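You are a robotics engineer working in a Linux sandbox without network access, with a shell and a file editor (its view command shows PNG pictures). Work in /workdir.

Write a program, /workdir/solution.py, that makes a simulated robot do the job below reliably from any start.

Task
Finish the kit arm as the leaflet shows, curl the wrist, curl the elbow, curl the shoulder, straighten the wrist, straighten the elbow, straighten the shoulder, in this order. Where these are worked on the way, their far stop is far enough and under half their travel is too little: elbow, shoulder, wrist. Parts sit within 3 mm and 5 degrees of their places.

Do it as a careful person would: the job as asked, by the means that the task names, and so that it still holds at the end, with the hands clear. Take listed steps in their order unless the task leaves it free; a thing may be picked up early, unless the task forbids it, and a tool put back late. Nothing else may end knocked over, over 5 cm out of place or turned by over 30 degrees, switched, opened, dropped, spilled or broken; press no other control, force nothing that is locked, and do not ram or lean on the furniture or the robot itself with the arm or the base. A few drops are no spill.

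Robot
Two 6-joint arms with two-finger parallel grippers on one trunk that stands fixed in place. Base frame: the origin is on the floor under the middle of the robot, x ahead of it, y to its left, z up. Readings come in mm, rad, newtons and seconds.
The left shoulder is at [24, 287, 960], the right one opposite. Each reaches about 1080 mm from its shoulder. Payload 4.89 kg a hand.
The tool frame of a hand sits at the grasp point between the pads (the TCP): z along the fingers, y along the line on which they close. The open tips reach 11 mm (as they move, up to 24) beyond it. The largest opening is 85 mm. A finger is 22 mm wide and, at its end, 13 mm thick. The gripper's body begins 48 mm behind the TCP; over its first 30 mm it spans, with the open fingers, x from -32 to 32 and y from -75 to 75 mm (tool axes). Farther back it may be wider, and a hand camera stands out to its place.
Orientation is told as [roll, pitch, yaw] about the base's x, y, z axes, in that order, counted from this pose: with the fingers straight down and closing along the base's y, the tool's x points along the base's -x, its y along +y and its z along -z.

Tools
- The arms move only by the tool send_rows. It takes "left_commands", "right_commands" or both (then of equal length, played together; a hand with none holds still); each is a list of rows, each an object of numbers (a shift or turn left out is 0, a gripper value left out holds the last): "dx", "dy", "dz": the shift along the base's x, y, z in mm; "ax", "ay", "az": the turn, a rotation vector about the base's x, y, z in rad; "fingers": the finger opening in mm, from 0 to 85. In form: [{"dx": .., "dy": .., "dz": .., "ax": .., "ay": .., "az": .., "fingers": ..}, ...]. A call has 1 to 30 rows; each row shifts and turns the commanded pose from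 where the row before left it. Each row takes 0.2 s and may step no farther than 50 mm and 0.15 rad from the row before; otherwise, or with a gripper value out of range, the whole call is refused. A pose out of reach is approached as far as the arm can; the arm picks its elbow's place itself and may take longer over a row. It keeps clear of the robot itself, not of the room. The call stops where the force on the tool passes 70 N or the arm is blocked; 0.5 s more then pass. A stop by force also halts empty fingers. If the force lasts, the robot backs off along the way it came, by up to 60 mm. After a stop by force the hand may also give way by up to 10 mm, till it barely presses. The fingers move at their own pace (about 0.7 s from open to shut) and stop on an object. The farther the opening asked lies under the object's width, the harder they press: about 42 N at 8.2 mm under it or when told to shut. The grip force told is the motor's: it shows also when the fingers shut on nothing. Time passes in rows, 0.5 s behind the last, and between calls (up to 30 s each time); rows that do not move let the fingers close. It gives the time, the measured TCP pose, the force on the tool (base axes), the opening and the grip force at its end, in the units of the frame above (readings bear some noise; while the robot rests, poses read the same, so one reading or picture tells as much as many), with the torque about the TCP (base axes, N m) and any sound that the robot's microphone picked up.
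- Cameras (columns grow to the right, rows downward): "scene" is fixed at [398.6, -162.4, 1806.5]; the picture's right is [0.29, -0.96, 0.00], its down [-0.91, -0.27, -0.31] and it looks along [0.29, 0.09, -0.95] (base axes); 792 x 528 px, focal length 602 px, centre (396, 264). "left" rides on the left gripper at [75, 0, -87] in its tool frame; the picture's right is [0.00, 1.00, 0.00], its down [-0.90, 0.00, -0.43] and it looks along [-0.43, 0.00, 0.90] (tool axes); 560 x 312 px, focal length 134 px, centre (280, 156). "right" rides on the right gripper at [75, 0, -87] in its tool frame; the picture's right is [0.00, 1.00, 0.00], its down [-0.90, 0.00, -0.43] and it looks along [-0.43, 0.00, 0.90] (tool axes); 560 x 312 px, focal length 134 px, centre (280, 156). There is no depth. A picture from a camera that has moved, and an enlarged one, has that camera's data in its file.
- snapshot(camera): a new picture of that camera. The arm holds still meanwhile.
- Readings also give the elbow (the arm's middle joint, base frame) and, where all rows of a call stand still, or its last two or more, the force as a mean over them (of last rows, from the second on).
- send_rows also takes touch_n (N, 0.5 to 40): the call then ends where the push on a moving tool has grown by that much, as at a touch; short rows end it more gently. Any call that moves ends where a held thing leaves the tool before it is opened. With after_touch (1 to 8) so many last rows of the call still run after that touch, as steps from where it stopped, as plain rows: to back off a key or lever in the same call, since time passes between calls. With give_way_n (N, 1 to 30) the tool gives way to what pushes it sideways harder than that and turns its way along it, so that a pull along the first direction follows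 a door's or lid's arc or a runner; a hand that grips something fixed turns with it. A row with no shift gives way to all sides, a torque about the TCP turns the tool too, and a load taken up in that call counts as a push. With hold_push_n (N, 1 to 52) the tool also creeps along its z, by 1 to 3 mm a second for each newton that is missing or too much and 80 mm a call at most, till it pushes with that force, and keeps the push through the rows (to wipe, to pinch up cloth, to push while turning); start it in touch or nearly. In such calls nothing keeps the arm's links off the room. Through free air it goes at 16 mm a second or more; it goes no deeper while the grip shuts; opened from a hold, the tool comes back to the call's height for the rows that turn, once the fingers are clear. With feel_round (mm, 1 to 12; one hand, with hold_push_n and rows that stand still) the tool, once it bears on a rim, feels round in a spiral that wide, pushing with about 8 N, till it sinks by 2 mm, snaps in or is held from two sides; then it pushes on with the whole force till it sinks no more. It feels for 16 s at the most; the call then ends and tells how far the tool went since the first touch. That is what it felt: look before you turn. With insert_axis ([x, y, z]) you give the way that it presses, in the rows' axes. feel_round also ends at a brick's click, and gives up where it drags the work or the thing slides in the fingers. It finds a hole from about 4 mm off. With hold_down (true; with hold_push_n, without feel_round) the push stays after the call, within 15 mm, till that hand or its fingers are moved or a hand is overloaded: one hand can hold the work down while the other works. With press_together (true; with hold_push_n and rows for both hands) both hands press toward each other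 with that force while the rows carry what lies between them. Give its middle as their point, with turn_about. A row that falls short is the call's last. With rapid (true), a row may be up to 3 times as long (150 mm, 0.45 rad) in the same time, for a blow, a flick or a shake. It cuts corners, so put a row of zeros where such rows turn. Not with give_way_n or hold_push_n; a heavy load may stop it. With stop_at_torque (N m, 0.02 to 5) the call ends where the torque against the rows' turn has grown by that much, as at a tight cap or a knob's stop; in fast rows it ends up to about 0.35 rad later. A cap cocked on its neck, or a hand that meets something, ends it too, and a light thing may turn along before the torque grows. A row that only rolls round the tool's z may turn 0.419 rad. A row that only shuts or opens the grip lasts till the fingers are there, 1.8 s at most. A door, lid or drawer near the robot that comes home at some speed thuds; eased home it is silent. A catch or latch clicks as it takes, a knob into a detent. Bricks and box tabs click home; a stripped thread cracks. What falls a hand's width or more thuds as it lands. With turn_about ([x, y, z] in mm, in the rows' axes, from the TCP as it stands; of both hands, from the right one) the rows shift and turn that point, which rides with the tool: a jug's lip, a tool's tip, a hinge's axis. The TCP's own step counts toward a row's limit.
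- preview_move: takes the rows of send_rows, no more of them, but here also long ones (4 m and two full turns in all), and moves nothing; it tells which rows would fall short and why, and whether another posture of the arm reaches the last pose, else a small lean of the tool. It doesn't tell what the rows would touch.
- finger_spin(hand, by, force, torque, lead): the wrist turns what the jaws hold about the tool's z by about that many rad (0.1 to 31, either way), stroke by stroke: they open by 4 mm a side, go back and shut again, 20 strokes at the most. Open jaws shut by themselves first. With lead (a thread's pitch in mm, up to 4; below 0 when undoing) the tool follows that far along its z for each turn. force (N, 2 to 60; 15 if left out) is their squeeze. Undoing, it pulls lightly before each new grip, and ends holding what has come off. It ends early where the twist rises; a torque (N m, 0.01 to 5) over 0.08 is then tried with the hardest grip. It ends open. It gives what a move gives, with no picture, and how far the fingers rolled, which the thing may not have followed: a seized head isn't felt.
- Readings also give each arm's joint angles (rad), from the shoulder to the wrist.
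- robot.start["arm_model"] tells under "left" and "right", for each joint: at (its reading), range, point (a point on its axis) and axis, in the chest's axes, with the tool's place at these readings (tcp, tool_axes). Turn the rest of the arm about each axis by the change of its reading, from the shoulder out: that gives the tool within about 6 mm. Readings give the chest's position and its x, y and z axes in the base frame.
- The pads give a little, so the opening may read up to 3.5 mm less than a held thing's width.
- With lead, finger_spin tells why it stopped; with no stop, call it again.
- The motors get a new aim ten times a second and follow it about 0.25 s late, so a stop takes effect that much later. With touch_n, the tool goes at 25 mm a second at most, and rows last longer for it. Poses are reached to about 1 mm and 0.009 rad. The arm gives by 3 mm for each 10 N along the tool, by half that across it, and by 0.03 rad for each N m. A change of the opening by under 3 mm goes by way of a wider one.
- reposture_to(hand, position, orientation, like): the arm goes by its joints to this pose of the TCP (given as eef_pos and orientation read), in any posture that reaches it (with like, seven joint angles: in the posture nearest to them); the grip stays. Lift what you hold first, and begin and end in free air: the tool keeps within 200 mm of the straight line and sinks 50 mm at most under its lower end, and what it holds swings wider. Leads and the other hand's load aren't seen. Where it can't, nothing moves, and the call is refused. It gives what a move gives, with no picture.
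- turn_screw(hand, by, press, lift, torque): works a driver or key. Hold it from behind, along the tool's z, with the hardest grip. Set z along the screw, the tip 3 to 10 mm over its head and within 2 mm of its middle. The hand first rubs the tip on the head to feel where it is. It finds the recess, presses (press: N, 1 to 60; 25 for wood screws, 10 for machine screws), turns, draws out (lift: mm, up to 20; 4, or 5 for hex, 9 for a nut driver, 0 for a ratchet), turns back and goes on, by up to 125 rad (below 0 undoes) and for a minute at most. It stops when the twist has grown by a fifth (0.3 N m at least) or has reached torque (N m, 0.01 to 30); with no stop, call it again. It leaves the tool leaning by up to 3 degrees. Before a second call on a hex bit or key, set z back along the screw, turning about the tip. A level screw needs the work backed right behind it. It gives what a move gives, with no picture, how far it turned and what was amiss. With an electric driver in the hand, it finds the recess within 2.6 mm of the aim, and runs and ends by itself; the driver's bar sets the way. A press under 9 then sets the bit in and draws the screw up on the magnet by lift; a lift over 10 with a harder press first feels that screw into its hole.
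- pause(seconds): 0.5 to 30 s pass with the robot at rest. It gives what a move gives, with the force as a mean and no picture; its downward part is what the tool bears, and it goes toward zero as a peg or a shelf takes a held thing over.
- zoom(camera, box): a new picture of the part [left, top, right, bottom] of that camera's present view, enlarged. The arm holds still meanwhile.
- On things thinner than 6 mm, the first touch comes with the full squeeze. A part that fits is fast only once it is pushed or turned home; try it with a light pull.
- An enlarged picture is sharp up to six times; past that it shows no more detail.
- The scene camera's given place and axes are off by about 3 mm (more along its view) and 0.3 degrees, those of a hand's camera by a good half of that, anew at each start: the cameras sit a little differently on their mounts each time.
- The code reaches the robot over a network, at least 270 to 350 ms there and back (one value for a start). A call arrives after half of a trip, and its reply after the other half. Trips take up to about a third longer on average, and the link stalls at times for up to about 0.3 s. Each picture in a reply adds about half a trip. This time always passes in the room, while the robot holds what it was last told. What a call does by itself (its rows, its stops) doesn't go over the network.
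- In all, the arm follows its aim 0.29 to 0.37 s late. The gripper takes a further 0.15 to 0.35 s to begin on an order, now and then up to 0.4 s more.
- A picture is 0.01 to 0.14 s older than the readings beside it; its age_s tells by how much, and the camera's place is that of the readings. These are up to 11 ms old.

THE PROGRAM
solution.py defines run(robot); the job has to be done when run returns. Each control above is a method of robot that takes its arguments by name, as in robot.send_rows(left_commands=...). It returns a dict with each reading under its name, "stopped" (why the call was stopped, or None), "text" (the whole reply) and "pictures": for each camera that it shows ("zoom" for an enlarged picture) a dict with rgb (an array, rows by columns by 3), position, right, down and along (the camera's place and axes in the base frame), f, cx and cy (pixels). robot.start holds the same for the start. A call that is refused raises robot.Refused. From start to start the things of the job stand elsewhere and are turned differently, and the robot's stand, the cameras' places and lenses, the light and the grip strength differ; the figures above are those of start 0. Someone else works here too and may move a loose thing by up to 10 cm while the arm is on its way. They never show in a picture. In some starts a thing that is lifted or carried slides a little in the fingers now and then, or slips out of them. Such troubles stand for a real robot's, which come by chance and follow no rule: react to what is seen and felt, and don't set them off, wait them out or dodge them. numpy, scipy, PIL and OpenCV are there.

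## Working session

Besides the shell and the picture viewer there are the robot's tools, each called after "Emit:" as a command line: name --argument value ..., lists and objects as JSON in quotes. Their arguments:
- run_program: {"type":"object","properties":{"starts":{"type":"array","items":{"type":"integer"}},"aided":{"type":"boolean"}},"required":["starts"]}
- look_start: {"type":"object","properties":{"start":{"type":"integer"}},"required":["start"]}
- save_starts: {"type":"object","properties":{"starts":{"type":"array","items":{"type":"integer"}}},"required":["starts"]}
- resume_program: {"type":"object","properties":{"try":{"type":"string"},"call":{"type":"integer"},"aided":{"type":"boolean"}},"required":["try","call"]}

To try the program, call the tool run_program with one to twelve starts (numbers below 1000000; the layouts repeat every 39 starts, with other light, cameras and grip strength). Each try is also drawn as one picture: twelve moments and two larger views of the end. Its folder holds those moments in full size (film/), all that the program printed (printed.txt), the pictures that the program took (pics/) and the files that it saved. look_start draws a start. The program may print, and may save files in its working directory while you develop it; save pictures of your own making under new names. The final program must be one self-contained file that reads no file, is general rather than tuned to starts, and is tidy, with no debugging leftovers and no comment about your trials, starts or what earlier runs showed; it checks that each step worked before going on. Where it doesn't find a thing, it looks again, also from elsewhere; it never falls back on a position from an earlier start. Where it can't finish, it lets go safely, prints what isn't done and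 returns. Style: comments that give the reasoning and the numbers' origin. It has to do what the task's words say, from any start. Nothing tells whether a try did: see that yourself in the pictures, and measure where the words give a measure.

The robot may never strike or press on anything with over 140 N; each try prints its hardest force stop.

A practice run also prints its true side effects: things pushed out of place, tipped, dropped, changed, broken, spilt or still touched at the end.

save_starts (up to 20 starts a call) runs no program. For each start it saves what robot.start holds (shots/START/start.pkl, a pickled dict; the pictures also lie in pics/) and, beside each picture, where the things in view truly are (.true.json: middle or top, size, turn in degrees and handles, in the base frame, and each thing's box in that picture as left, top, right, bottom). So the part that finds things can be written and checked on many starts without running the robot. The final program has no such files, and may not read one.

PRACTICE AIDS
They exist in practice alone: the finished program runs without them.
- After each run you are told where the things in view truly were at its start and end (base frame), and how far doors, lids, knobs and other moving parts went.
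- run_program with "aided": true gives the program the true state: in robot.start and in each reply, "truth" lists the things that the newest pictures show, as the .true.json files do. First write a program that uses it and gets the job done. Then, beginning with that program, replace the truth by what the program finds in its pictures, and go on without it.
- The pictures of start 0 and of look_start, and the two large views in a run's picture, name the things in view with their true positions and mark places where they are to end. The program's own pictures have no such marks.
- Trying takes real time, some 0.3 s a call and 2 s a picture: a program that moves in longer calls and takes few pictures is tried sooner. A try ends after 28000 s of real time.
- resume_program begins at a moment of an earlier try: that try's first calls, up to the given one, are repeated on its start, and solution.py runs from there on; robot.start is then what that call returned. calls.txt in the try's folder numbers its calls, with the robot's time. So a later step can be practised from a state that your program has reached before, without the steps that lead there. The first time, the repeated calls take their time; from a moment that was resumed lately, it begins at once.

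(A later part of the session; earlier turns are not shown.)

```bash
cd /workdir; cat src/g_job.py
```

```text
# ---------------------------------------------------------------- the job

DESK_HEIGHT = 740.                          # a usual desk; only where the search for the kit begins
REACHABLE = (350, 1000), (-400, 400)        # where the kit is looked for, in the base frame
MAT = (-205, 100), (-275, 250)              # where its parts are laid out, in the kit frame
TABLE = (-215, 140), (-290, 400)            # and where one may roll


class Link(Thing):
    """A link of the kit arm. widths: front to back and side to side, where it is gripped."""

    def __init__(self, name, shape, parent, height, travel, grip_height, widths):
        super().__init__(shape, shift(z=height), parent)
        self.name, self.travel, self.grip_height, self.widths = name, travel * DEG, grip_height, widths

    @property
    def angle(self):
        return math.atan2(self.pose[2, 1], self.pose[1, 1])

    @angle.setter
    def angle(self, angle):
        self.pose = shift(*self.pose[:3, 3]) @ turn(x=angle)


class Part(Thing):
    """A loose part and its seat on a host.

    entry: mm above the seat at which it is clear of the host. push: the most it is pressed with (N).
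    sink: the last mm that a part without a catch goes by itself, so that the fingers may reach lower on it.
    """

    def __init__(self, name, shape, colour, host, seat, grip_height, entry, push, two_way=True, sink=0.):
        super().__init__(shape, np.eye(4))
        self.name, self.colour, self.host, self.grip_height = name, colour, host, grip_height
        self.entry, self.push, self.sink = entry, push, sink
        self.seats = [seat, seat @ turn(z=math.pi)] if two_way else [seat]
        self.grips = part_grips(self)
        self.known = False

    def rests(self):
        """The ways it can lie on a table: upright, on its side, on its end and upside down."""
        return [lying(self.shape, pose) for pose in (np.eye(4), turn(x=90 * DEG), turn(y=90 * DEG), turn(x=math.pi))]

    def over(self, place):
        """The pose straight above that place from which, or to which, it travels."""
        host = self.host
        while host.parent:
            host = host.parent
        height = carry(place, self.shape.box)[:, 2].min() - host.pose[2, 3]
        return moved(place, [0, 0, max(CRUISE - height, self.entry + TRAVEL_ROOM)])

    def is_home(self):
        # The task allows 3 mm and 5 degrees; the rest is left for the error of measuring.
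        return self.known and self.host.known and any(
            near(self.world(), self.host.world() @ seat, 2.6, 4.5 * DEG) for seat in self.seats)


def lying(shape, pose):
    """The turned shape with its middle over the origin and its lowest corner at z = 0."""
    corners = carry(pose, shape.box)
    return moved(pose, -np.r_[corners[:, :2].mean(0), corners[:, 2].min()])


def around(point, reach):
    return (point[0] - reach, point[0] + reach), (point[1] - reach, point[1] + reach)


class Job:
    def __init__(self, robot):
        self.robot, self.scene = robot, Camera(robot, "scene")
        self.hands = [Hand(robot, "left"), Hand(robot, "right")]
        self.hand = self.hands[0]                   # the one at work; the other is parked
        self.kit = kit = Thing(PLATE, np.eye(4))
        # Heights of the pivots as measured; the travels are those drawn on the kit's card.
        shoulder = Link("shoulder", UPPER_ARM, kit, 85, 30, 40, (26.3, 45))
        elbow = Link("elbow", FOREARM, shoulder, 85, 80, 33, (19, 33))
        wrist = Link("wrist", CUP, elbow, 70, 50, 17, (29.8, 22.3))
        self.links = [shoulder, elbow, wrist]
        across = turn(z=-90 * DEG)                  # this puts the board's yellow strip at the yellow mark
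        battery = Part("battery", BATTERY, (40, 150, 80), kit, shift(40, 105, 6.5) @ across, 16, 13, 4, sink=3)
        board = Part("servo board", BOARD, (40, 40, 40), kit, shift(-35, 105, 12.1) @ across, 9.3, 10, 26, two_way=False)
        receiver = Part("receiver", RECEIVER, (180, 50, 45), board, shift(6, 0, 12.6), 9.3, 10, 26)
        servo = Part("claw servo", SERVO, (110, 60, 170), wrist, shift(z=17.5) @ across, 19, 14, 12)
        claw = Part("claw", CLAW, (200, 200, 200), servo, shift(z=17.5), 17, 18, 12)
        self.parts = [battery, board, receiver, servo, claw]           # in the leaflet's order
        self.room = [Thing(FURNITURE, np.eye(4), kit), Thing(NEIGHBOURS, np.eye(4), kit)]
        self.to_do = ([(f"fit the {part.name}", self.mount, part) for part in self.parts]
                      + [(f"curl the {link.name}", self.bend, link, link.travel) for link in (wrist, elbow, shoulder)]
                      + [(f"straighten the {link.name}", self.bend, link, 0.) for link in (wrist, elbow, shoulder)])

    def seen(self, *but):
        """The things whose places are known, without what the hand holds."""
        things = [self.kit, *self.links, *(part for part in self.parts if part.known)]
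        return [thing for thing in things if thing not in but and thing is not self.hand.load]

    def obstacles(self, *but):
        for part in self.parts:
            part.doubt = 0. if part.is_home() else 3.
        return self.seen(*but) + self.room

    def choices(self):
        """Both hands with a cost, so that they do not take turns for nothing."""
        return [(.8 * (hand is not self.hand and self.hand.surveyed), hand) for hand in self.hands]

    # ------------------------------------------------------------ getting about

    def park_both(self):
        """The hands start high above everything, so they go straight apart."""
        for hand in self.hands:
            hand.follow(sweep(hand, hand.aim, hand.park, 45))

    def travel(self, goal, fingers=None):
        hand = self.hand
        load = carry(hand.load.pose, hand.load.shape.box) if hand.load else None
        setting = {hand.gap, fingers or hand.gap}, self.obstacles(), load
        corners = route(hand, hand.aim, goal, *setting)
        if not corners:
            halves = route(hand, hand.aim, hand.park, *setting), route(hand, hand.park, goal, *setting)
            if not all(halves):
                raise Trouble(f"there is no clear way for the {hand.name} hand")
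            corners = halves[0] + halves[1]
        poses = []
        for a, b in zip(corners, corners[1:]):
            if not near(a, b, .01, 1e-4):
                poses += sweep(hand, a, b, 24 if hand.load else 42) + [b]      # a still row keeps the corner
        hand.follow(poses + [goal], fingers=fingers)

    def use(self, hand):
        if hand is not self.hand:
            self.travel(self.hand.park, 85)
            self.hand = hand
        if not hand.surveyed:
            self.survey()

    def stand_before(self, point, distance, heading=0., lean=0., hands=None):
        """Brings a camera to where it sees the point (kit frame), and returns that camera."""
        heading += math.atan2(self.kit.pose[1, 0], self.kit.pose[0, 0])
        for hand in hands or sorted(self.hands, key=lambda hand: hand is not self.hand):
            pose = vantage(hand, carry(self.kit.pose, point), distance, heading, lean, self.obstacles())
            if pose is not None:
                if not hands:
                    self.use(hand)
                self.travel(pose, 85)
                return hand.camera
        raise Trouble("no camera can be brought there")

    # ------------------------------------------------------------ finding things

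    def find_kit(self):
        """Looks for the kit with the scene camera, and failing that with those of the hands."""
        frame, kit = shift(z=DESK_HEIGHT), self.kit
        corners = [(x, y, DESK_HEIGHT) for x, y in itertools.product(*REACHABLE)]
        views = [hand.camera.look(corners) for hand in self.hands]
        self.park_both()
        for view in [self.scene.look(corners, 60)] + views:
            results = []
            for _, kit.pose in scan([view], frame, REACHABLE, PLATE, [np.eye(4)], (200, 160, 100), cell=3.)[:4]:
                results.append((fit(self.seen(), [view], {kit: (10, 10, 10, 0, 0, 4)}, reach=9), kit.pose))
            share, kit.pose = max(results, key=lambda result: result[0])
            if share > .5:
                return
        raise Trouble("the kit is not to be seen")

    def survey(self):
        """Measures the kit and the mount of the working hand's camera together, from three sides.

        The pads are in the pictures too: they tie the camera to the fingers.
        """
        hand, kit, views = self.hand, self.kit, []
        for distance, heading in (300, 0), (190, 70 * DEG), (190, -70 * DEG):
            camera = self.stand_before([-10, 85, 10], distance, heading, hands=[hand])
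            pads = Thing(pad_faces(hand.gap), np.eye(4), hand, screened=False)
            views.append(camera.look(carry(kit.pose, block(0, 75, 160, 170, 6, 18))))
            if len(views) == 1:                      # the scene camera leaves the kit up to 10 mm off
                offsets = itertools.product(range(-12, 13, 3), repeat=2)
                choose(kit, [kit.pose @ shift(x, y) for x, y in offsets], views, [kit], self.seen())
            views.append(camera.look(pads.corners(), 4))
            free = {kit: (5, 5, 5, 0, 0, 1), camera: (2, 2, 4, .2, .2, .2)}
            share = fit([kit, pads], views, free, self.seen(), reach=3.5)
        if share < .45:
            raise Trouble("the kit does not look as it should")
        hand.surveyed = True

    def cover(self, camera, area):
        """Enlarged pictures of the area (kit frame) and of what sticks out of it, some 200 mm square each."""
        cuts = [np.linspace(low - 35, high + 35, math.ceil((high - low + 70) / 210) + 1) for low, high in area]
        return [camera.look(carry(self.kit.pose, [(x, y, 10) for x in xs for y in ys]), 5)
                for xs in zip(cuts[0], cuts[0][1:]) for ys in zip(cuts[1], cuts[1][1:])]

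    def refine(self, part, views, spreads, reach):
        """Fits a loose part, with spreads about level axes through its middle."""
        pivot = Thing(None, shift(*carry(part.world(), part.shape.middle)))
        part.attach(pivot)
        share = fit([part], views, {pivot: spreads}, self.seen(part), reach)
        part.attach(self.kit)
        return share

    def search(self, part, views, area, rests, spreads=(3, 3, .3, 0, 0, 6)):
        """The likely places of the part as (merit, pose in the kit frame), best first.

        The merit adds the scan's score to the fit's support: over 1 for the part, mostly under 0.85 for others.
        """
        before, found = (part.pose, part.parent), []
        for score, pose in scan(views, self.kit.pose, area, part.shape, rests, part.colour, self.seen(part)):
            view = min(views, key=lambda view: view.off_centre(carry(pose, part.shape.middle)))
            part.pose, part.parent = pose, None
            found.append((score + self.refine(part, [view], spreads, 3), part.pose))
        part.pose, part.parent = before
        return sorted(found, key=lambda match: -match[0])

    def take_stock(self):
        """Finds all parts, so that none is knocked over while another is fetched."""
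        views = self.cover(self.scene, MAT)
        for part in self.parts:
            merit, pose = self.search(part, views, MAT, [np.eye(4)])[0]
            if merit > 1.:
                part.pose, part.parent, part.known = pose, self.kit, True
        for part in self.parts:
            if not part.known:
                self.locate(part)

    def outlooks(self, part):
        """Pictures and the area that they show: first round the part's last place, then from ever other sides."""
        if part.parent:
            last = carry(inv(self.kit.pose), part.world()[:3, 3])
            area = np.clip(around(last, 130), np.array(TABLE)[:, :1], np.array(TABLE)[:, 1:])
            yield self.cover(self.stand_before([*area.mean(1), 0], 400), area), area
        for y, heading in (0, 0), (120, -50 * DEG), (-120, 50 * DEG):
            yield self.cover(self.stand_before([-50, y, 0], 480, heading), TABLE), TABLE
        self.travel(self.hand.park, 85)
        yield self.cover(self.scene, TABLE), TABLE

    def locate(self, part):
        """Finds a part that may lie anywhere and anyhow."""
        part.known, rejected = False, []
        for views, area in self.outlooks(part):
            for merit, pose in self.search(part, views, area, part.rests(), (3, 3, 5, 3, 3, 6))[:3]:
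                place = carry(pose, part.shape.middle)
                if merit > .7 and all(norm(place - other) > 20 for other in rejected):
                    if self.inspect(part, place):
                        return
                    rejected.append(place)
        raise Trouble(f"the {part.name} is not to be seen")

    def inspect(self, part, place):
        """Looks for the part closely at that place; a second side tells its height and tilt."""
        spot = [carry(self.kit.pose, place)]
        views = [self.stand_before(place, 230, -30 * DEG).look(spot, 55)]
        matches = self.search(part, views, around(place, 20), part.rests(), (3, 3, 5, 5, 5, 6))
        if matches[0][0] < .8:
            return False
        views.append(self.stand_before(place, 230, 40 * DEG).look(spot, 55))
        results = []
        for _, part.pose in matches[:4]:
            part.parent = self.kit
            results.append((self.refine(part, views, (4, 4, 8, 8, 8, 6), 5), part.pose))
        share, part.pose = max(results, key=lambda result: result[0])
        part.known = share > .45
        return part.known

    def confirm(self, part):
        """Measures the part from just above its grip, and tells whether it is still there."""
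        view = self.hand.camera.look(part.corners(), 14)
        place = carry(inv(self.kit.pose) @ part.world(), part.shape.middle)
        rest = moved(inv(self.kit.pose) @ part.world(), -place * [1, 1, 0])
        merit, pose = self.search(part, [view], around(place, 10), [rest])[0]
        part.known = merit > .9
        if part.known:
            part.pose, part.parent = pose, self.kit
        return part.known

    def freedom(self, host):
        """How far the kit and the joints under the host may be off when they are seen again."""
        free = {link: (0, 0, 0, 1.5, 0, 0) for link in self.links if host.rides_on(link)}
        return {self.kit: (.6, .6, .3, 0, 0, .15), **free}

    def check_seat(self, part, camera):
        """Measures the part at its seat, and tells whether it sits there."""
        part.pose = min(part.seats, key=lambda seat: norm(step_between(part.host.world() @ seat, part.world())[1]))
        part.parent = part.host
        view = camera.look(part.corners(), 18)
        part.known = fit([part, *self.seen(part)], [view], {part: (1, 1, 1, 2, 2, 2), **self.freedom(part)}) > .4
        return part.is_home()

    def measure_arm(self):
        """Measures the three joints from the front, where their angles show best."""
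        riders = [thing for thing in self.seen() if thing.rides_on(self.links[0])]
        points = np.vstack([thing.corners() for thing in riders])
        middle = carry(inv(self.kit.pose), (points.min(0) + points.max(0)) / 2)
        camera = self.stand_before(middle, 300, lean=45 * DEG)
        views = [camera.look(np.vstack([thing.corners() for thing in things]), 20)
                 for things in (riders[:2], riders[1:])]
        for link in self.links:                      # from the foot up, since each carries the next
            poses = [shift(*link.pose[:3, 3]) @ turn(x=angle) for angle in np.arange(0, link.travel + .02, 2 * DEG)]
            own = [link] if link is not self.links[-1] else riders[2:]
            choose(link, poses, views, own, [self.kit])
            fit(own, views, {link: (0, 0, 0, 2, 0, 0)}, [self.kit])
        if fit(riders + [self.kit], views, self.freedom(self.links[-1])) < .35:
            raise Trouble("the kit's arm does not look as it should")

    # ------------------------------------------------------------ handling the parts

    def free_places(self, part):
        """Goals (cost, pose) on the mat from which the part can be gripped anew.

        A part that is upside down can't be turned over in one grip. It is leant on its end instead,
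        so far over that it tips upright when it is let go.
        """
        here = carry(inv(self.kit.pose), part.world()[:3, 3])
        spots = [(-135, y, 0) for y in range(-210, 181, 65)] + [(x, -180, 0) for x in (-55, 20)]
        spots = [spot for spot in spots if all(
            thing.shape.distance(carry(inv(thing.world()) @ self.kit.pose, [spot]), np.zeros(1))[0] > 48
            for thing in self.seen(part))]
        # Near the robot both arms can come from straight above.
        spots.sort(key=lambda spot: norm(here - spot) + 2 * max(norm(carry(self.kit.pose, spot)[:2]) - 650, 0))
        leans = (0,) if part.world()[2, 2] > -.5 else (-68, 68)
        # Lying as it will sit, it can be gripped as its seat asks.
        return [(k / 4 + abs(angle + 90) / 90, self.kit.pose @ shift(*spot) @ turn(z=angle * DEG) @ lying(part.shape, turn(y=lean * DEG)))
                for k, spot in enumerate(spots[:3]) for angle in range(-270, 90, 45) for lean in leans]

    def plan(self, part):
        """A grip and where it takes the part: to its seat (told too) or else to a better place on the mat."""
        seats = [(0, part.host.world() @ seat @ shift(z=part.sink)) for seat in part.seats]
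        for goals, slack in (seats, 12), (seats, 7), (self.free_places(part), 12), (self.free_places(part), 7):
            plan = plan_transfer(self.choices(), part, goals, self.obstacles(part), slack)
            if plan:
                return (*plan, next((seat for seat, (_, goal) in zip(part.seats, seats) if goal is plan[1]), None))
        raise Trouble(f"there is no way to grip the {part.name}")

    def fetch(self, part):
        """Grips and lifts the part. Returns the plan for it."""
        for looks in range(4):
            grip, goal, seat = self.plan(part)
            self.use(grip.hand)
            hand, tool = grip.hand, part.world() @ grip.pose
            if looks and near(hand.pose, tool @ BACK, 6, 6 * DEG) and abs(hand.gap - grip.opening) < 2:
                break
            self.travel(tool @ BACK, grip.opening)
            if not self.confirm(part):
                raise Trouble(f"the {part.name} is no longer where it was")
        else:
            raise Trouble(f"the {part.name} looks different each time")
        hand.follow(line(hand.aim, tool @ shift(z=-40), 10) + line(tool @ shift(z=-40), tool @ shift(z=-3), 5), touch_n=6)
        hand.settle(tool, .45)
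        hand.set_fingers(0)
        if abs(hand.gap - grip.width) > 3:           # the pads give a little
            part.known = False
            hand.set_fingers(grip.opening)
            raise Trouble(f"the fingers did not close on the {part.name}")
        # The pads square and centre the part; along them it stays where the hand met it.
        part.pose, part.parent = moved(inv(grip.pose), (inv(hand.pose) @ tool)[:3, 3] * [1, 0, 1]), hand
        hand.load, hand.opening = part, grip.opening
        hand.go(part.over(part.world()) @ inv(part.pose), stride=10)
        return goal, seat

    def measure_load(self, host, beside):
        """Measures the held part, which may have slid down or swivelled, and the host near that point."""
        hand, part = self.hand, self.hand.load
        if hand.gap < 4:
            raise Trouble(f"the {part.name} is no longer in the fingers")
        view = hand.camera.look(np.vstack([part.corners(), beside]), 20)
        pivot = shift(z=tip_reach(hand.gap) - 5)
        slid = [moved(pivot @ turn(y=angle * DEG) @ inv(pivot) @ part.pose, -down * hand.pose[2, :3])
                for down in (0, 2, 4, 6, 9, 12) for angle in (0, -6, 6, -12, 12, -20, 20, -30, 30)]
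        choose(part, slid, [view], [part], self.seen())
        # One picture hardly tells how far off a small part is, so a shift is taken for a slide down.
        if fit([part, *self.seen()], [view], {part: (.5, .5, 2, 3, 3, 3), **self.freedom(host)}) < .35:
            raise Trouble(f"the {part.name} does not hang in the fingers as it should")

    def press_home(self, part, seat):
        """Lowers the part in steps of 3 mm (6 N when it bears) till it snaps in or its force is reached."""
        hand = self.hand
        up, tare = seat[:3, 2], hand.force
        lowest, height = part.sink or -8, part.entry
        for _ in range(14):
            hand.send(line(hand.aim, moved(hand.aim, -min(3, height - lowest) * up), 1.5))
            push, height = (hand.force - tare) @ up, (inv(seat) @ part.world())[2, 3]
            snapped = "snap" in hand.text
            if snapped or push > part.push or height < lowest + .5:
                break
        hand.send([moved(hand.aim, max(push - 2, 0) / 2 * up)])       # the arm gives 1 mm for 2 N
        if part.sink:
            return height < part.sink + 2.5
        if snapped or height > part.entry / 4:
            return snapped
        # Nothing was heard, though it is deep enough: a light pull tells whether it is fast.
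        hand.send(line(hand.aim, moved(hand.aim, 4 * up), 1.5))
        fast = (hand.force - tare) @ up < -3
        hand.send([moved(hand.aim, -3 * up)])
        return fast

    def insert(self, part, seat):
        hand = self.hand

        def above(height):
            return part.host.world() @ seat @ shift(z=height) @ inv(part.pose)

        self.travel(part.over(part.host.world() @ seat @ shift(z=part.sink)) @ inv(part.pose))
        hand.go(above(part.entry + TRAVEL_ROOM), stride=10)
        # What the camera tells least well lies along the tool's x, so further tries go aside that way.
        for aside in 0, 2.5, -2.5:
            self.measure_load(part.host, (part.host.world() @ seat)[:3, 3])
            if clearance(hand, [above(part.entry), above(part.sink + 2)], hand.gap, self.obstacles()[:-1]).min() < -1:
                raise Trouble(f"the {part.name} has turned too far in the fingers")
            goal = moved(above(part.entry), aside * hand.pose[:3, 0] * [1, 1, 0])
            hand.go(goal, stride=5)
            hand.settle(goal, .35)
            if self.press_home(part, part.host.world() @ seat):
                self.let_go()
                if not self.check_seat(part, hand.camera):
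                    raise Trouble(f"the {part.name} does not sit in its place")
                return
            hand.go(moved(goal, [0, 0, 4]), stride=3)
        raise Trouble(f"the {part.name} does not go in")

    def set_down(self, part, goal):
        hand = self.hand
        self.travel(part.over(goal) @ inv(part.pose))
        self.measure_load(self.kit, goal[:3, 3])
        tool = goal @ inv(part.pose)
        hand.go(moved(tool, [0, 0, 8]), stride=8)
        hand.send(line(hand.aim, moved(tool, [0, 0, -10]), 1.5), touch_n=2.5)
        self.let_go()
        part.known = goal[2, 2] > .9                 # one that was leant has tipped over

    def let_go(self):
        hand = self.hand
        hand.load.attach(self.kit)
        hand.load = None
        hand.set_fingers(hand.opening)
        hand.go(hand.aim @ BACK, stride=15)

    def free_hand(self):
        """After trouble: sets down what the hand still holds, and gets it clear."""
        hand, part = self.hand, self.hand.load
        if part and hand.gap > 4:
            for _, goal in self.free_places(part):
                tool = goal @ inv(part.pose)
                if clearance(hand, [tool, tool @ BACK], hand.opening, self.obstacles()).min() > -1:
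                    try:
                        return self.set_down(part, goal)
                    except Trouble as trouble:
                        print(trouble)
                        break
        if hand.load:
            if hand.gap > 4:                         # it is put on whatever lies under it
                hand.send(line(hand.aim, moved(hand.aim, [0, 0, self.kit.pose[2, 3] - hand.aim[2, 3]]), 4), touch_n=3)
                hand.set_fingers(hand.opening)
            part.attach(self.kit)
            part.known, hand.load = False, None
        if not near(hand.aim, hand.park, 20, .1):
            hand.send(line(hand.aim, hand.aim @ BACK, 15), touch_n=15)

    # ------------------------------------------------------------ the steps

    def mount(self, part):
        for _ in range(9):
            try:
                if not part.known:
                    self.locate(part)
                if part.is_home():
                    part.attach(part.host)
                    return
                goal, seat = self.fetch(part)
                if seat is None:
                    self.set_down(part, goal)
                else:
                    self.insert(part, seat)
            except Trouble as trouble:
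                print(trouble)
                self.free_hand()
        if not part.is_home():
            raise Trouble(f"the {part.name} could not be fitted")

    def swing(self, link, goal):
        """Grips the link and leads it round its pivot, as far toward the goal as one grip allows."""
        plan = plan_bend(self.choices(), link, goal, self.obstacles())
        if not plan:
            raise Trouble(f"there is no way to grip the {link.name}")
        (hand, grip, width, opening), angle = plan
        self.use(hand)
        pivot = link.world()
        self.travel(pivot @ grip @ BACK, opening)
        hand.go(pivot @ grip, stride=6, touch_n=5)
        hand.settle(pivot @ grip, .6)
        hand.set_fingers(width - 5)                  # about 25 N
        try:
            if abs(hand.gap - width) > 4:
                raise Trouble(f"the fingers did not close on the {link.name}")
            held, by = inv(pivot) @ hand.aim, angle - link.angle
            by += math.copysign(OVERSHOOT, by) * (angle == goal)
            steps = np.linspace(0, by, math.ceil(abs(by) / (3.5 * DEG)) + 1)[1:]
            hand.send([pivot @ turn(x=step) @ held for step in steps], touch_n=18)
            link.angle = angle
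        finally:
            hand.set_fingers(opening)
        hand.go(link.world() @ grip @ BACK, stride=12)

    def bend(self, link, goal):
        for _ in range(6):
            try:
                self.swing(link, goal)
            except Trouble as trouble:
                print(trouble)
                self.free_hand()
            self.measure_arm()
            if abs(link.angle - goal) < 2.5 * DEG:
                return
        raise Trouble(f"the {link.name} stands at {link.angle / DEG:.0f} degrees")

    def work(self):
        self.find_kit()
        self.take_stock()
        while self.to_do:
            _, step, *arguments = self.to_do[0]
            if step == self.bend and len(self.to_do) == 6:
                self.measure_arm()
            step(*arguments)
            del self.to_do[0]
        self.travel(self.hand.park, 85)


def run(robot):
    job = Job(robot)
    try:
        job.work()
        print("done")
    except (Trouble, robot.Refused) as trouble:
        print(f"stopped: {trouble}")
        print("not done: " + ", ".join(step[0] for step in job.to_do))
        job.free_hand()
```

```bash
cd /workdir; cat src/e_hand.py
```

```text
class Hand:
    """One arm: what it last read, what it was last told, and what it holds."""

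    def __init__(self, robot, name):
        self.robot, self.name, self.side = robot, name, 1 if name == "left" else -1
        self.read(robot.start)
        self.aim = self.pose            # rows add up on the commanded pose, not on the measured one
        self.camera = Camera(robot, name, self)
        self.surveyed = False
        self.load = None
        # Here the arm is out of the other one's way and out of the scene camera's sight of the table.
        self.park = moved(FINGERS_DOWN, [300, 410 * self.side, 1200])

    def world(self, view=None):
        return view.tool if view else self.pose

    def read(self, reply):
        self.pose = np.eye(4)
        self.pose[:3, :3] = Rotation.from_euler("xyz", reply[self.name + "_orientation"]).as_matrix()
        self.pose = moved(self.pose @ FINGERS_DOWN, reply[self.name + "_eef_pos"])
        self.gap = min(max(reply[self.name + "_finger_gap"], 0.), 85.)
        self.force = np.array(reply[self.name + "_wrist_force"])
        self.text = reply["text"]

    def send(self, poses, fingers=None, **options):
        """One row to each of the poses. Returns why the robot stopped early, or None."""
        for first in range(0, len(poses), 30):
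            rows = []
            for pose in poses[first:first + 30]:
                step = np.concatenate(step_between(self.aim, pose))
                rows.append(dict(zip(("dx", "dy", "dz", "ax", "ay", "az"), map(float, step))))
                self.aim = pose
            if fingers is not None:
                rows[0]["fingers"] = float(fingers)
            reply = self.robot.send_rows(**{self.name + "_commands": rows}, **options)
            self.read(reply)
            if reply["stopped"]:
                self.aim = self.pose
                return reply["stopped"]
        return None

    def follow(self, poses, **options):
        """Like send, for a move that should meet nothing."""
        stopped = self.send(poses, **options)
        if stopped:
            raise Trouble(f"the {self.name} hand was stopped: {stopped}")
        if not near(self.pose, self.aim, 12, .08):
            raise Trouble(f"the {self.name} hand fell short of its aim")

    def go(self, goal, stride=20., **options):
        self.follow(line(self.aim, goal, stride), **options)

    def set_fingers(self, gap):
        self.send([self.aim] * 3, fingers=min(gap, 85))

    def settle(self, goal, within):
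        """The arm comes to rest up to 3 mm and 0.01 rad from its aim; this aims off by as much."""
        for _ in range(7):
            way, spin = step_between(self.pose, goal)
            if norm(way * [1, 1, .5]) < within and norm(spin) < .01:
                break
            aim = turn(*spin * (norm(spin) > .005)) @ self.aim
            aim[:3, 3] = self.aim[:3, 3] + .7 * way
            self.go(aim)
```

```bash
cd /workdir; cat src/f_plan.py src/d_arm.py
```

```text
# ---------------------------------------------------------------- planning

Grip = namedtuple("Grip", "hand pose width opening")     # pose: of the tool, in the gripped thing's frame
TRAVEL_ROOM = 12.      # mm kept on the way; the arm strays by up to 5 and cuts corners
FINGER_ROOM = .6       # mm kept by the fingers at a grip, where the hand is placed to 0.4
CRUISE = 62.           # mm over the table: above the tallest loose part, wherever it may have been pushed
OVERSHOOT = 4 * DEG    # pads and arm give by some 3 degrees, so the hand aims this far past a joint's stop
STAND_OFF = 55.        # mm from which a grip is approached and to which the hand withdraws
BACK = shift(z=-STAND_OFF)


def clearance(hand, poses, gap, things, load=None):
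    """The least distance (mm) of hand, load and arm from the things and from the robot, at each pose.

    The other arm is taken to be parked. A pose out of reach gives -99.
    """
    poses = np.reshape(poses, (-1, 4, 4))
    joints, arm = posture(hand.side, poses)
    least = np.full(len(poses), -99.)
    able = joint_room(joints) > 0
    if not able.any():
        return least
    poses, arm = poses[able], arm[able]
    balls = hand_balls(gap)
    if load is not None:
        balls = np.vstack([balls, np.c_[load, np.zeros(len(load))]])
    body = balls[:, 3] > 0
    tool = balls[:, :3] @ poses[:, :3, :3].transpose(0, 2, 1) + poses[:, None, :3, 3]
    # Beyond the fingers' ends the model is rougher and errors are larger: 3 mm more, 8 for the arm.
    centres = np.concatenate([tool, arm[:, 4:]], 1)
    radii = np.broadcast_to(np.r_[balls[:, 3] + 3 * body, ARM_RADII[4:] + 8], centres.shape[:2])
    gaps = [thing.shape.distance(carry(inv(thing.world()), centres), radii).min(1) - thing.doubt for thing in things]
    gaps.append(TRUNK.distance(centres, radii).min(1))

    def apart(a, a_radii, b, b_radii):
        return (norm(a[:, :, None] - b[:, None], axis=3) - a_radii[:, None] - b_radii).min((1, 2))

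    parked = shift(y=-2 * hand.park[1, 3]) @ hand.park
    other = np.concatenate([posture(-hand.side, parked)[1], [carry(parked, [[0, 0, -60]])]], 1)
    outer = np.r_[body, np.ones(len(ARM_RADII) - 4, bool)]
    gaps.append(apart(centres[:, outer], radii[0, outer], other, np.r_[ARM_RADII, 110]))
    gaps.append(apart(tool[:, body], balls[body, 3], arm[:, :13], ARM_RADII[:13] - 15))
    least[able] = np.min(gaps, 0)
    return least


def sweep(hand, a, b, stride):
    """A straight way from a to b. The tool rolls the long way round if joint 6 would pass its end."""
    poses = line(a, b, stride)
    end = np.unwrap(posture(hand.side, [a, *poses])[0][:, 5])[-1]
    if abs(end) < math.pi:
        return poses
    roll = step_between(a, b)[1] @ b[:3, 2] - hand.side * math.copysign(2 * math.pi, end)
    unrolled = b @ turn(z=-roll)
    poses = line(a, unrolled, stride, fewest=math.ceil((norm(step_between(a, unrolled)[1]) + abs(roll)) / .13))
    return [pose @ turn(z=roll * (k + 1) / len(poses)) for k, pose in enumerate(poses)]


def route(hand, start, goal, gaps, things, load=None):
    """The corners of a short clear way, or None.

    Ways grow from both ends through poses strewn over the straight line, the least detour first.
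    A short way is also a low one, so what slips out of the fingers does not fall far.
    """
    def room(poses):
        return np.min([clearance(hand, poses, gap, things, load) for gap in gaps], 0)

    def apart(poses, other):
        return norm(np.array(poses)[..., :3, 3] - other[:3, 3], axis=-1)

    def fits(poses):
        # An end may be closer to something than a way should be; the way then draws off from it.
        need = np.minimum(*(least + apart(poses, end) / 10 for end, least in zip((start, goal), tightest)))
        return room(poses) > need.clip(None, TRAVEL_ROOM)

    def clear(a, b):
        poses = sweep(hand, a, b, 12)
        return fits(poses[len(poses) // 2 % 5::5]).all() and fits(poses).all()

    tightest = room([start, goal]).clip(-8) - 1
    if clear(start, goal):
        return [start, goal]
    dice, straight = np.random.default_rng(0), [start, *sweep(hand, start, goal, 12)]
    spots = []
    for size in np.geomspace(20, 260, 250):
        pose = straight[round((len(straight) - 1) * min(max(dice.uniform(-.4, 1.4), 0), 1))]
        x, y, z = dice.normal(0, .8 * size, 3)
        spots.append(moved(pose @ turn(*dice.normal(0, size / 1500, 3)), [x, y, abs(z)]))
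    trees = [[start]], [[goal]]
    for spot in sorted(itertools.compress(spots, fits(spots)), key=lambda spot: apart([start, goal], spot).sum()):
        halves = []
        for tree in trees:
            nearest = np.argsort(apart([way[-1] for way in tree], spot))[:2]
            halves.append(next((tree[k] + [spot] for k in sorted({0, *nearest}) if clear(tree[k][-1], spot)), None))
            if halves[-1]:
                tree.append(halves[-1])
        if all(halves):
            way = halves[0] + halves[1][-2::-1]
            for k in range(len(way) - 2, 0, -1):     # corners that are not needed go
                if clear(way[k - 1], way[k + 1]):
                    del way[k]
            return way
    return None


def part_grips(part):
    """All grips on a part as (cost, width, pose): across it or lengthwise, at any tilt about that line.

    hold is how far the part's grip point lies inside the rim of the pads. A tilted pad gets a
    better hold on a flat part with its corner, so it may also be set aside.
    """
    grips = []
    for axis, tilt, flip in itertools.product((0, 1), range(-180, 180, 10), (0, 1)):
        width = part.shape.size[1 - axis]
        way = shift(z=part.grip_height) @ turn(z=axis * math.pi / 2) @ turn(y=tilt * DEG) @ FINGERS_DOWN
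        for hold in (12, 9, 7, 5, 3.5, 2.5):
            for aside in {0, max(11 - hold, 0), -max(11 - hold, 0)} if tilt else {0}:
                pose = way @ shift(aside, 0, hold - tip_reach(width)) @ turn(z=flip * math.pi)
                grips.append((5 / hold + .6 * axis + .4 * (aside != 0), width, pose))
    return grips


def plan_transfer(hands, part, goals, things, slack):
    """The best grip that takes the part to one of the goals (cost, pose), with that goal; or None.

    hands holds (cost, hand). The fingers open by slack mm more than the part's width.
    """
    here, options = part.world(), []
    for (hand_cost, hand), (goal_cost, goal) in itertools.product(hands, goals):
        costs, widths, poses = map(np.array, zip(*part.grips))
        ends = here @ poses, goal @ poses
        tilts = np.arccos([-end[:, 2, 2].clip(-1, 1) for end in ends])
        room = np.min([joint_room(posture(hand.side, moved(end, [0, 0, up]))[0]) for end in ends for up in (0, 30)], 0)
        costs = costs + hand_cost + goal_cost + tilts.sum(0) + 5 * (.3 - room).clip(0)
        # The pads have to close level, or one of them would meet the table first.
        usable = (tilts.max(0) < 62 * DEG) & (room > 0) & (abs(ends[0][:, 2, 1]) < .3)
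        options += [(costs[k], Grip(hand, poses[k], widths[k], min(widths[k] + slack, 85)), goal)
                    for k in np.flatnonzero(usable)]
    close_by = [thing for thing in things if thing.shape is not NEIGHBOURS]
    verdicts = {}

    def clear(grip, place):
        key = grip.hand, grip.pose.tobytes(), place.tobytes()
        if key not in verdicts:
            pose = place @ grip.pose
            verdicts[key] = all(clearance(grip.hand, poses, gap, close_by).min() > FINGER_ROOM for gap, poses in (
                (grip.width, pose), (grip.opening, [pose, *line(pose, pose @ BACK, 8)]),
                (grip.width, line(pose, part.over(place) @ grip.pose, 8))))
        return verdicts[key]

    options = (option[1:] for option in sorted(options, key=lambda option: option[0]))
    options = ((grip, goal) for grip, goal in options if clear(grip, here) and clear(grip, goal))
    for grip, goal in itertools.islice(options, 12):
        ends = part.over(here) @ grip.pose, part.over(goal) @ grip.pose
        if route(grip.hand, *ends, [grip.width], things, carry(inv(grip.pose), part.shape.box)):
            return grip, goal
    return None


def plan_bend(hands, link, goal, things):
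    """The best grip for turning a link toward the goal angle, with the angle that it gets to; or None.

    Pads on the link's front and back steer its angle best. Pads on its sides let it swivel by a few
    degrees, but that grip can come from above where the other would bring the wrist down to the table.
    """
    start = link.angle
    angles = np.linspace(start, goal, math.ceil(abs(goal - start) / (7 * DEG)) + 1)
    others = [thing for thing in things if thing is not link]
    options = []
    for (hand_cost, hand), axis, hold in itertools.product(hands, (0, 1), (10, 2)):
        width = link.widths[axis]
        poses = np.array([shift(z=link.grip_height) @ turn(z=axis * math.pi / 2) @ turn(y=tilt * DEG) @ FINGERS_DOWN
                          @ shift(z=hold - tip_reach(width)) @ turn(z=flip)
                          for tilt in range(-170, 181, 10) for flip in (0, math.pi)])
        least, last = np.full(len(poses), .3), None
        for angle in angles:
            link.angle = angle
            tool = link.world() @ poses
            joints, gaps = posture(hand.side, tool)[0], clearance(hand, tool, width, others)
            going = gaps > 1.5
            if last is not None:
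                going &= abs(joints - last).max(1) < .6      # no joint has to jump or swing wide
            poses, tool, last = poses[going], tool[going], joints[going]
            least = np.min([least[going], joint_room(last), gaps[going] / 12], 0)    # 0.3 rad are worth 3.6 mm
            free = np.ones(len(poses), bool)                 # whether the open hand can come and go here
            for back, room in (0, 2), (STAND_OFF, 8), (15, 2), (35, 2):
                free[free] = clearance(hand, tool[free] @ shift(z=-back), width + 16, things) > room
            if angle == goal:
                link.angle = goal + math.copysign(OVERSHOOT, goal - start)
                free[free] = clearance(hand, link.world() @ poses[free], width, others) > -2
            if angle == start:
                poses, last, least = poses[free], last[free], least[free]
            else:
                left = abs(goal - angle) / abs(goal - start)
                options += [(hand_cost + axis + 1 / hold + 2 * (left > 0) + 4 * left - 4 * least[n],
                             Grip(hand, poses[n], width, width + 16), angle) for n in np.flatnonzero(free)]
    link.angle = start
    return min(options, key=lambda option: option[0])[1:] if options else None


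def vantage(hand, point, distance, heading, lean, things):
    """A clear pose from which the hand's camera sees the point about so; or None.

    heading is the way the camera faces; with no lean the fingers point straight down. The point
    lies 17 degrees off the tool's axis, where the open fingers hide nothing of what is around it.
    """
    sight = hand.camera.pose[:3, 3] + distance * np.array([-math.sin(17 * DEG), 0, math.cos(17 * DEG)])
    changes = sorted(itertools.product(np.arange(-9, 9) * 20 * DEG, np.arange(-2, 4) * 12 * DEG, (0, 70, 140)),
                     key=lambda change: abs(change[0]) + 2 * abs(change[1]) + change[2] / 90)
    poses = [shift(*point) @ turn(z=heading + more) @ turn(y=-lean - tilt) @ FINGERS_DOWN @ shift(*-sight)
             @ shift(z=-back) for more, tilt, back in changes]
    usable = clearance(hand, poses, 85, things) > TRAVEL_ROOM + 3
    usable &= joint_room(posture(hand.side, poses)[0]) > .05
    return next(itertools.compress(poses, usable), None)


# ---------------------------------------------------------------- the robot's body
# Link lengths and joint ranges are those of robot.start["arm_model"]; the ranges are cut by
# 0.1 rad or more, and joint 5 keeps off 0 and pi, where the wrist would have to flip.
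JOINT_LOW = np.array([-2.8, -1.5, .25, -1., .25, -2.95])
JOINT_HIGH = np.array([2.8, 1.8, 2.7, 4.6, 2.8, 2.95])
# Balls that cover an arm: 4 on the upper arm, 8 on the forearm, 10 on the wrist.
ARM_RADII = np.array([65] * 5 + [55] + [50] * 4 + [62] * 4 + [54] * 4 + [50] * 2 + [44] * 2, float)


def tip_reach(gap):
    """How far the finger tips stand beyond the TCP: they swing on 57.5 mm links, 11 mm when open."""
    return math.sqrt(57.5 ** 2 - (gap / 2 - 5.7) ** 2) - 33


def posture(side, poses):
    """Joint angles and the centres of the arm's balls at each tool pose (side: left 1, right -1).

    This is the posture that the robot starts in and keeps: elbow up, wrist ahead of the forearm.
    """
    def dot(a, b):
        return (a * b).sum(-1)

    poses = np.reshape(poses, (-1, 4, 4))
    base, up = np.array([60., 420 * side, 960]), np.array([0., 0, 1])
    tool_x, tool_z = poses[:, :3, 0], poses[:, :3, 2]
    wrist = poses[:, :3, 3] - 242 * tool_z - base
    heading = np.arctan2(wrist[:, 1], wrist[:, 0]) + side * np.arcsin((134 / norm(wrist[:, :2], axis=1)).clip(0, 1))
    ahead = np.stack([np.cos(heading), np.sin(heading), 0 * heading], 1)
    inward = side * np.cross(ahead, up)
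    link = side * np.cross(inward, tool_z)
    link /= norm(link, axis=1)[:, None] + 1e-9
    knee = wrist - 100 * link
    end = knee - 134 * inward
    bend = np.arccos(((dot(end, end) - 425 ** 2 - 392 ** 2) / (2 * 425 * 392)).clip(-1, 1))
    lean = np.arctan2(dot(end, ahead), end[:, 2]) - np.arctan2(392 * np.sin(bend), 425 + 392 * np.cos(bend))
    elbow = 425 * (np.sin(lean)[:, None] * ahead + np.cos(lean)[:, None] * up)
    joints = np.stack([-side * heading, lean, bend, lean + bend - np.arctan2(-link[:, 2], dot(link, ahead)),
                       np.arccos(dot(tool_z, inward).clip(-1, 1)),
                       side * np.arctan2(dot(np.cross(link, tool_x), tool_z), -dot(link, tool_x))], 1)
    balls = ([138 * inward + k / 3 * elbow for k in range(4)] + [elbow + k / 6 * (end - elbow) for k in range(7)]
             + [end - 30 * inward, end + 67 * inward, knee, knee - 25 * link, knee + 50 * link]
             + [wrist + k * tool_z for k in (0, -25, 40, 70, 100, 120)])
    return joints, base + np.stack(balls, 1)


def joint_room(joints):
    """How far (rad) the joint nearest to its limit is from it; below 0 the pose is out of reach."""
    return np.minimum(joints - JOINT_LOW, JOINT_HIGH - joints).min(-1)


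def hand_balls(gap):
    """Balls (x, y, z, radius in the tool frame) that cover a hand; on the fingers they are points."""
    tip, inner = tip_reach(gap), gap / 2
    half = [(x, inner + y, tip - z, 0) for x in (-11, 11) for y in (0, 13) for z in (0, 5, 11, 18, 26, 35)]
    half += [(x, inner + y, tip, 0) for x in (-5.5, 0, 5.5) for y in (0, 6.5, 13)]
    half += [(x, inner + 6.5, tip, 0) for x in (-11, 11)]
    # The inner link swings with the finger; the outer one stays spread even when the hand is shut.
    inner_link = np.linspace((7, inner + 7.5, tip - 44.3, 8), (12, 13.2, -77.5, 10), 6)
    outer_link = np.linspace((6, 68.5, -41, 9), (6, 62.5, -88, 9), 5)
    half += [(s * x, y, z, r) for x, y, z, r in (*inner_link, *outer_link) for s in (-1, 1)]
    half += [(0, inner + 16, tip - 47, 10), (0, inner + 25.5, tip - 51, 10)]                 # the finger's heel
    half += [(0, 10, -68, 23), (0, 22, -87, 25), (0, 48, -83, 13)]                          # palm
    rest = [(82, 0, -100, 26), (55, 0, -115, 18), (-41, 0, -95, 23), (-41, 0, -112, 23)]    # camera, mount, plug
    return np.array(half + [(x, -y, z, r) for x, y, z, r in half] + rest, float)


def hand_screen(gap):
    """What the fingers and their links hide from the hand's own camera."""
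    tip = tip_reach(gap)
    return Shape([solid for s in (-1, 1) for solid in (
        block(0, s * (gap / 2 + 6.7), 23.5, 15, tip - 45, tip + .7),
        block(0, s * (gap / 2 + 16), 40, 36, tip - 52, tip - 36) + block(0, s * 35, 42, 70, -90, -89),
        block(0, s * 66, 28, 22, -97, -34))], spacing=50)


def pad_faces(gap):
    """The pads' inner faces, 22 mm wide with 5 mm corners. Their rims show sharply in the hand's camera."""
    tip = tip_reach(gap) - .33
    rim = [(s * (6 + 5 * math.cos(a)), tip - 5 + 5 * math.sin(a))
           for s in (-1, 1) for a in np.linspace(0, math.pi / 2, 5)] + [(-11, tip - 37.4), (11, tip - 37.4)]
    return Shape([[(x, s * (gap / 2 + y), z) for x, z in rim for y in (.07, .1)] for s in (-1, 1)], spacing=.7)
```

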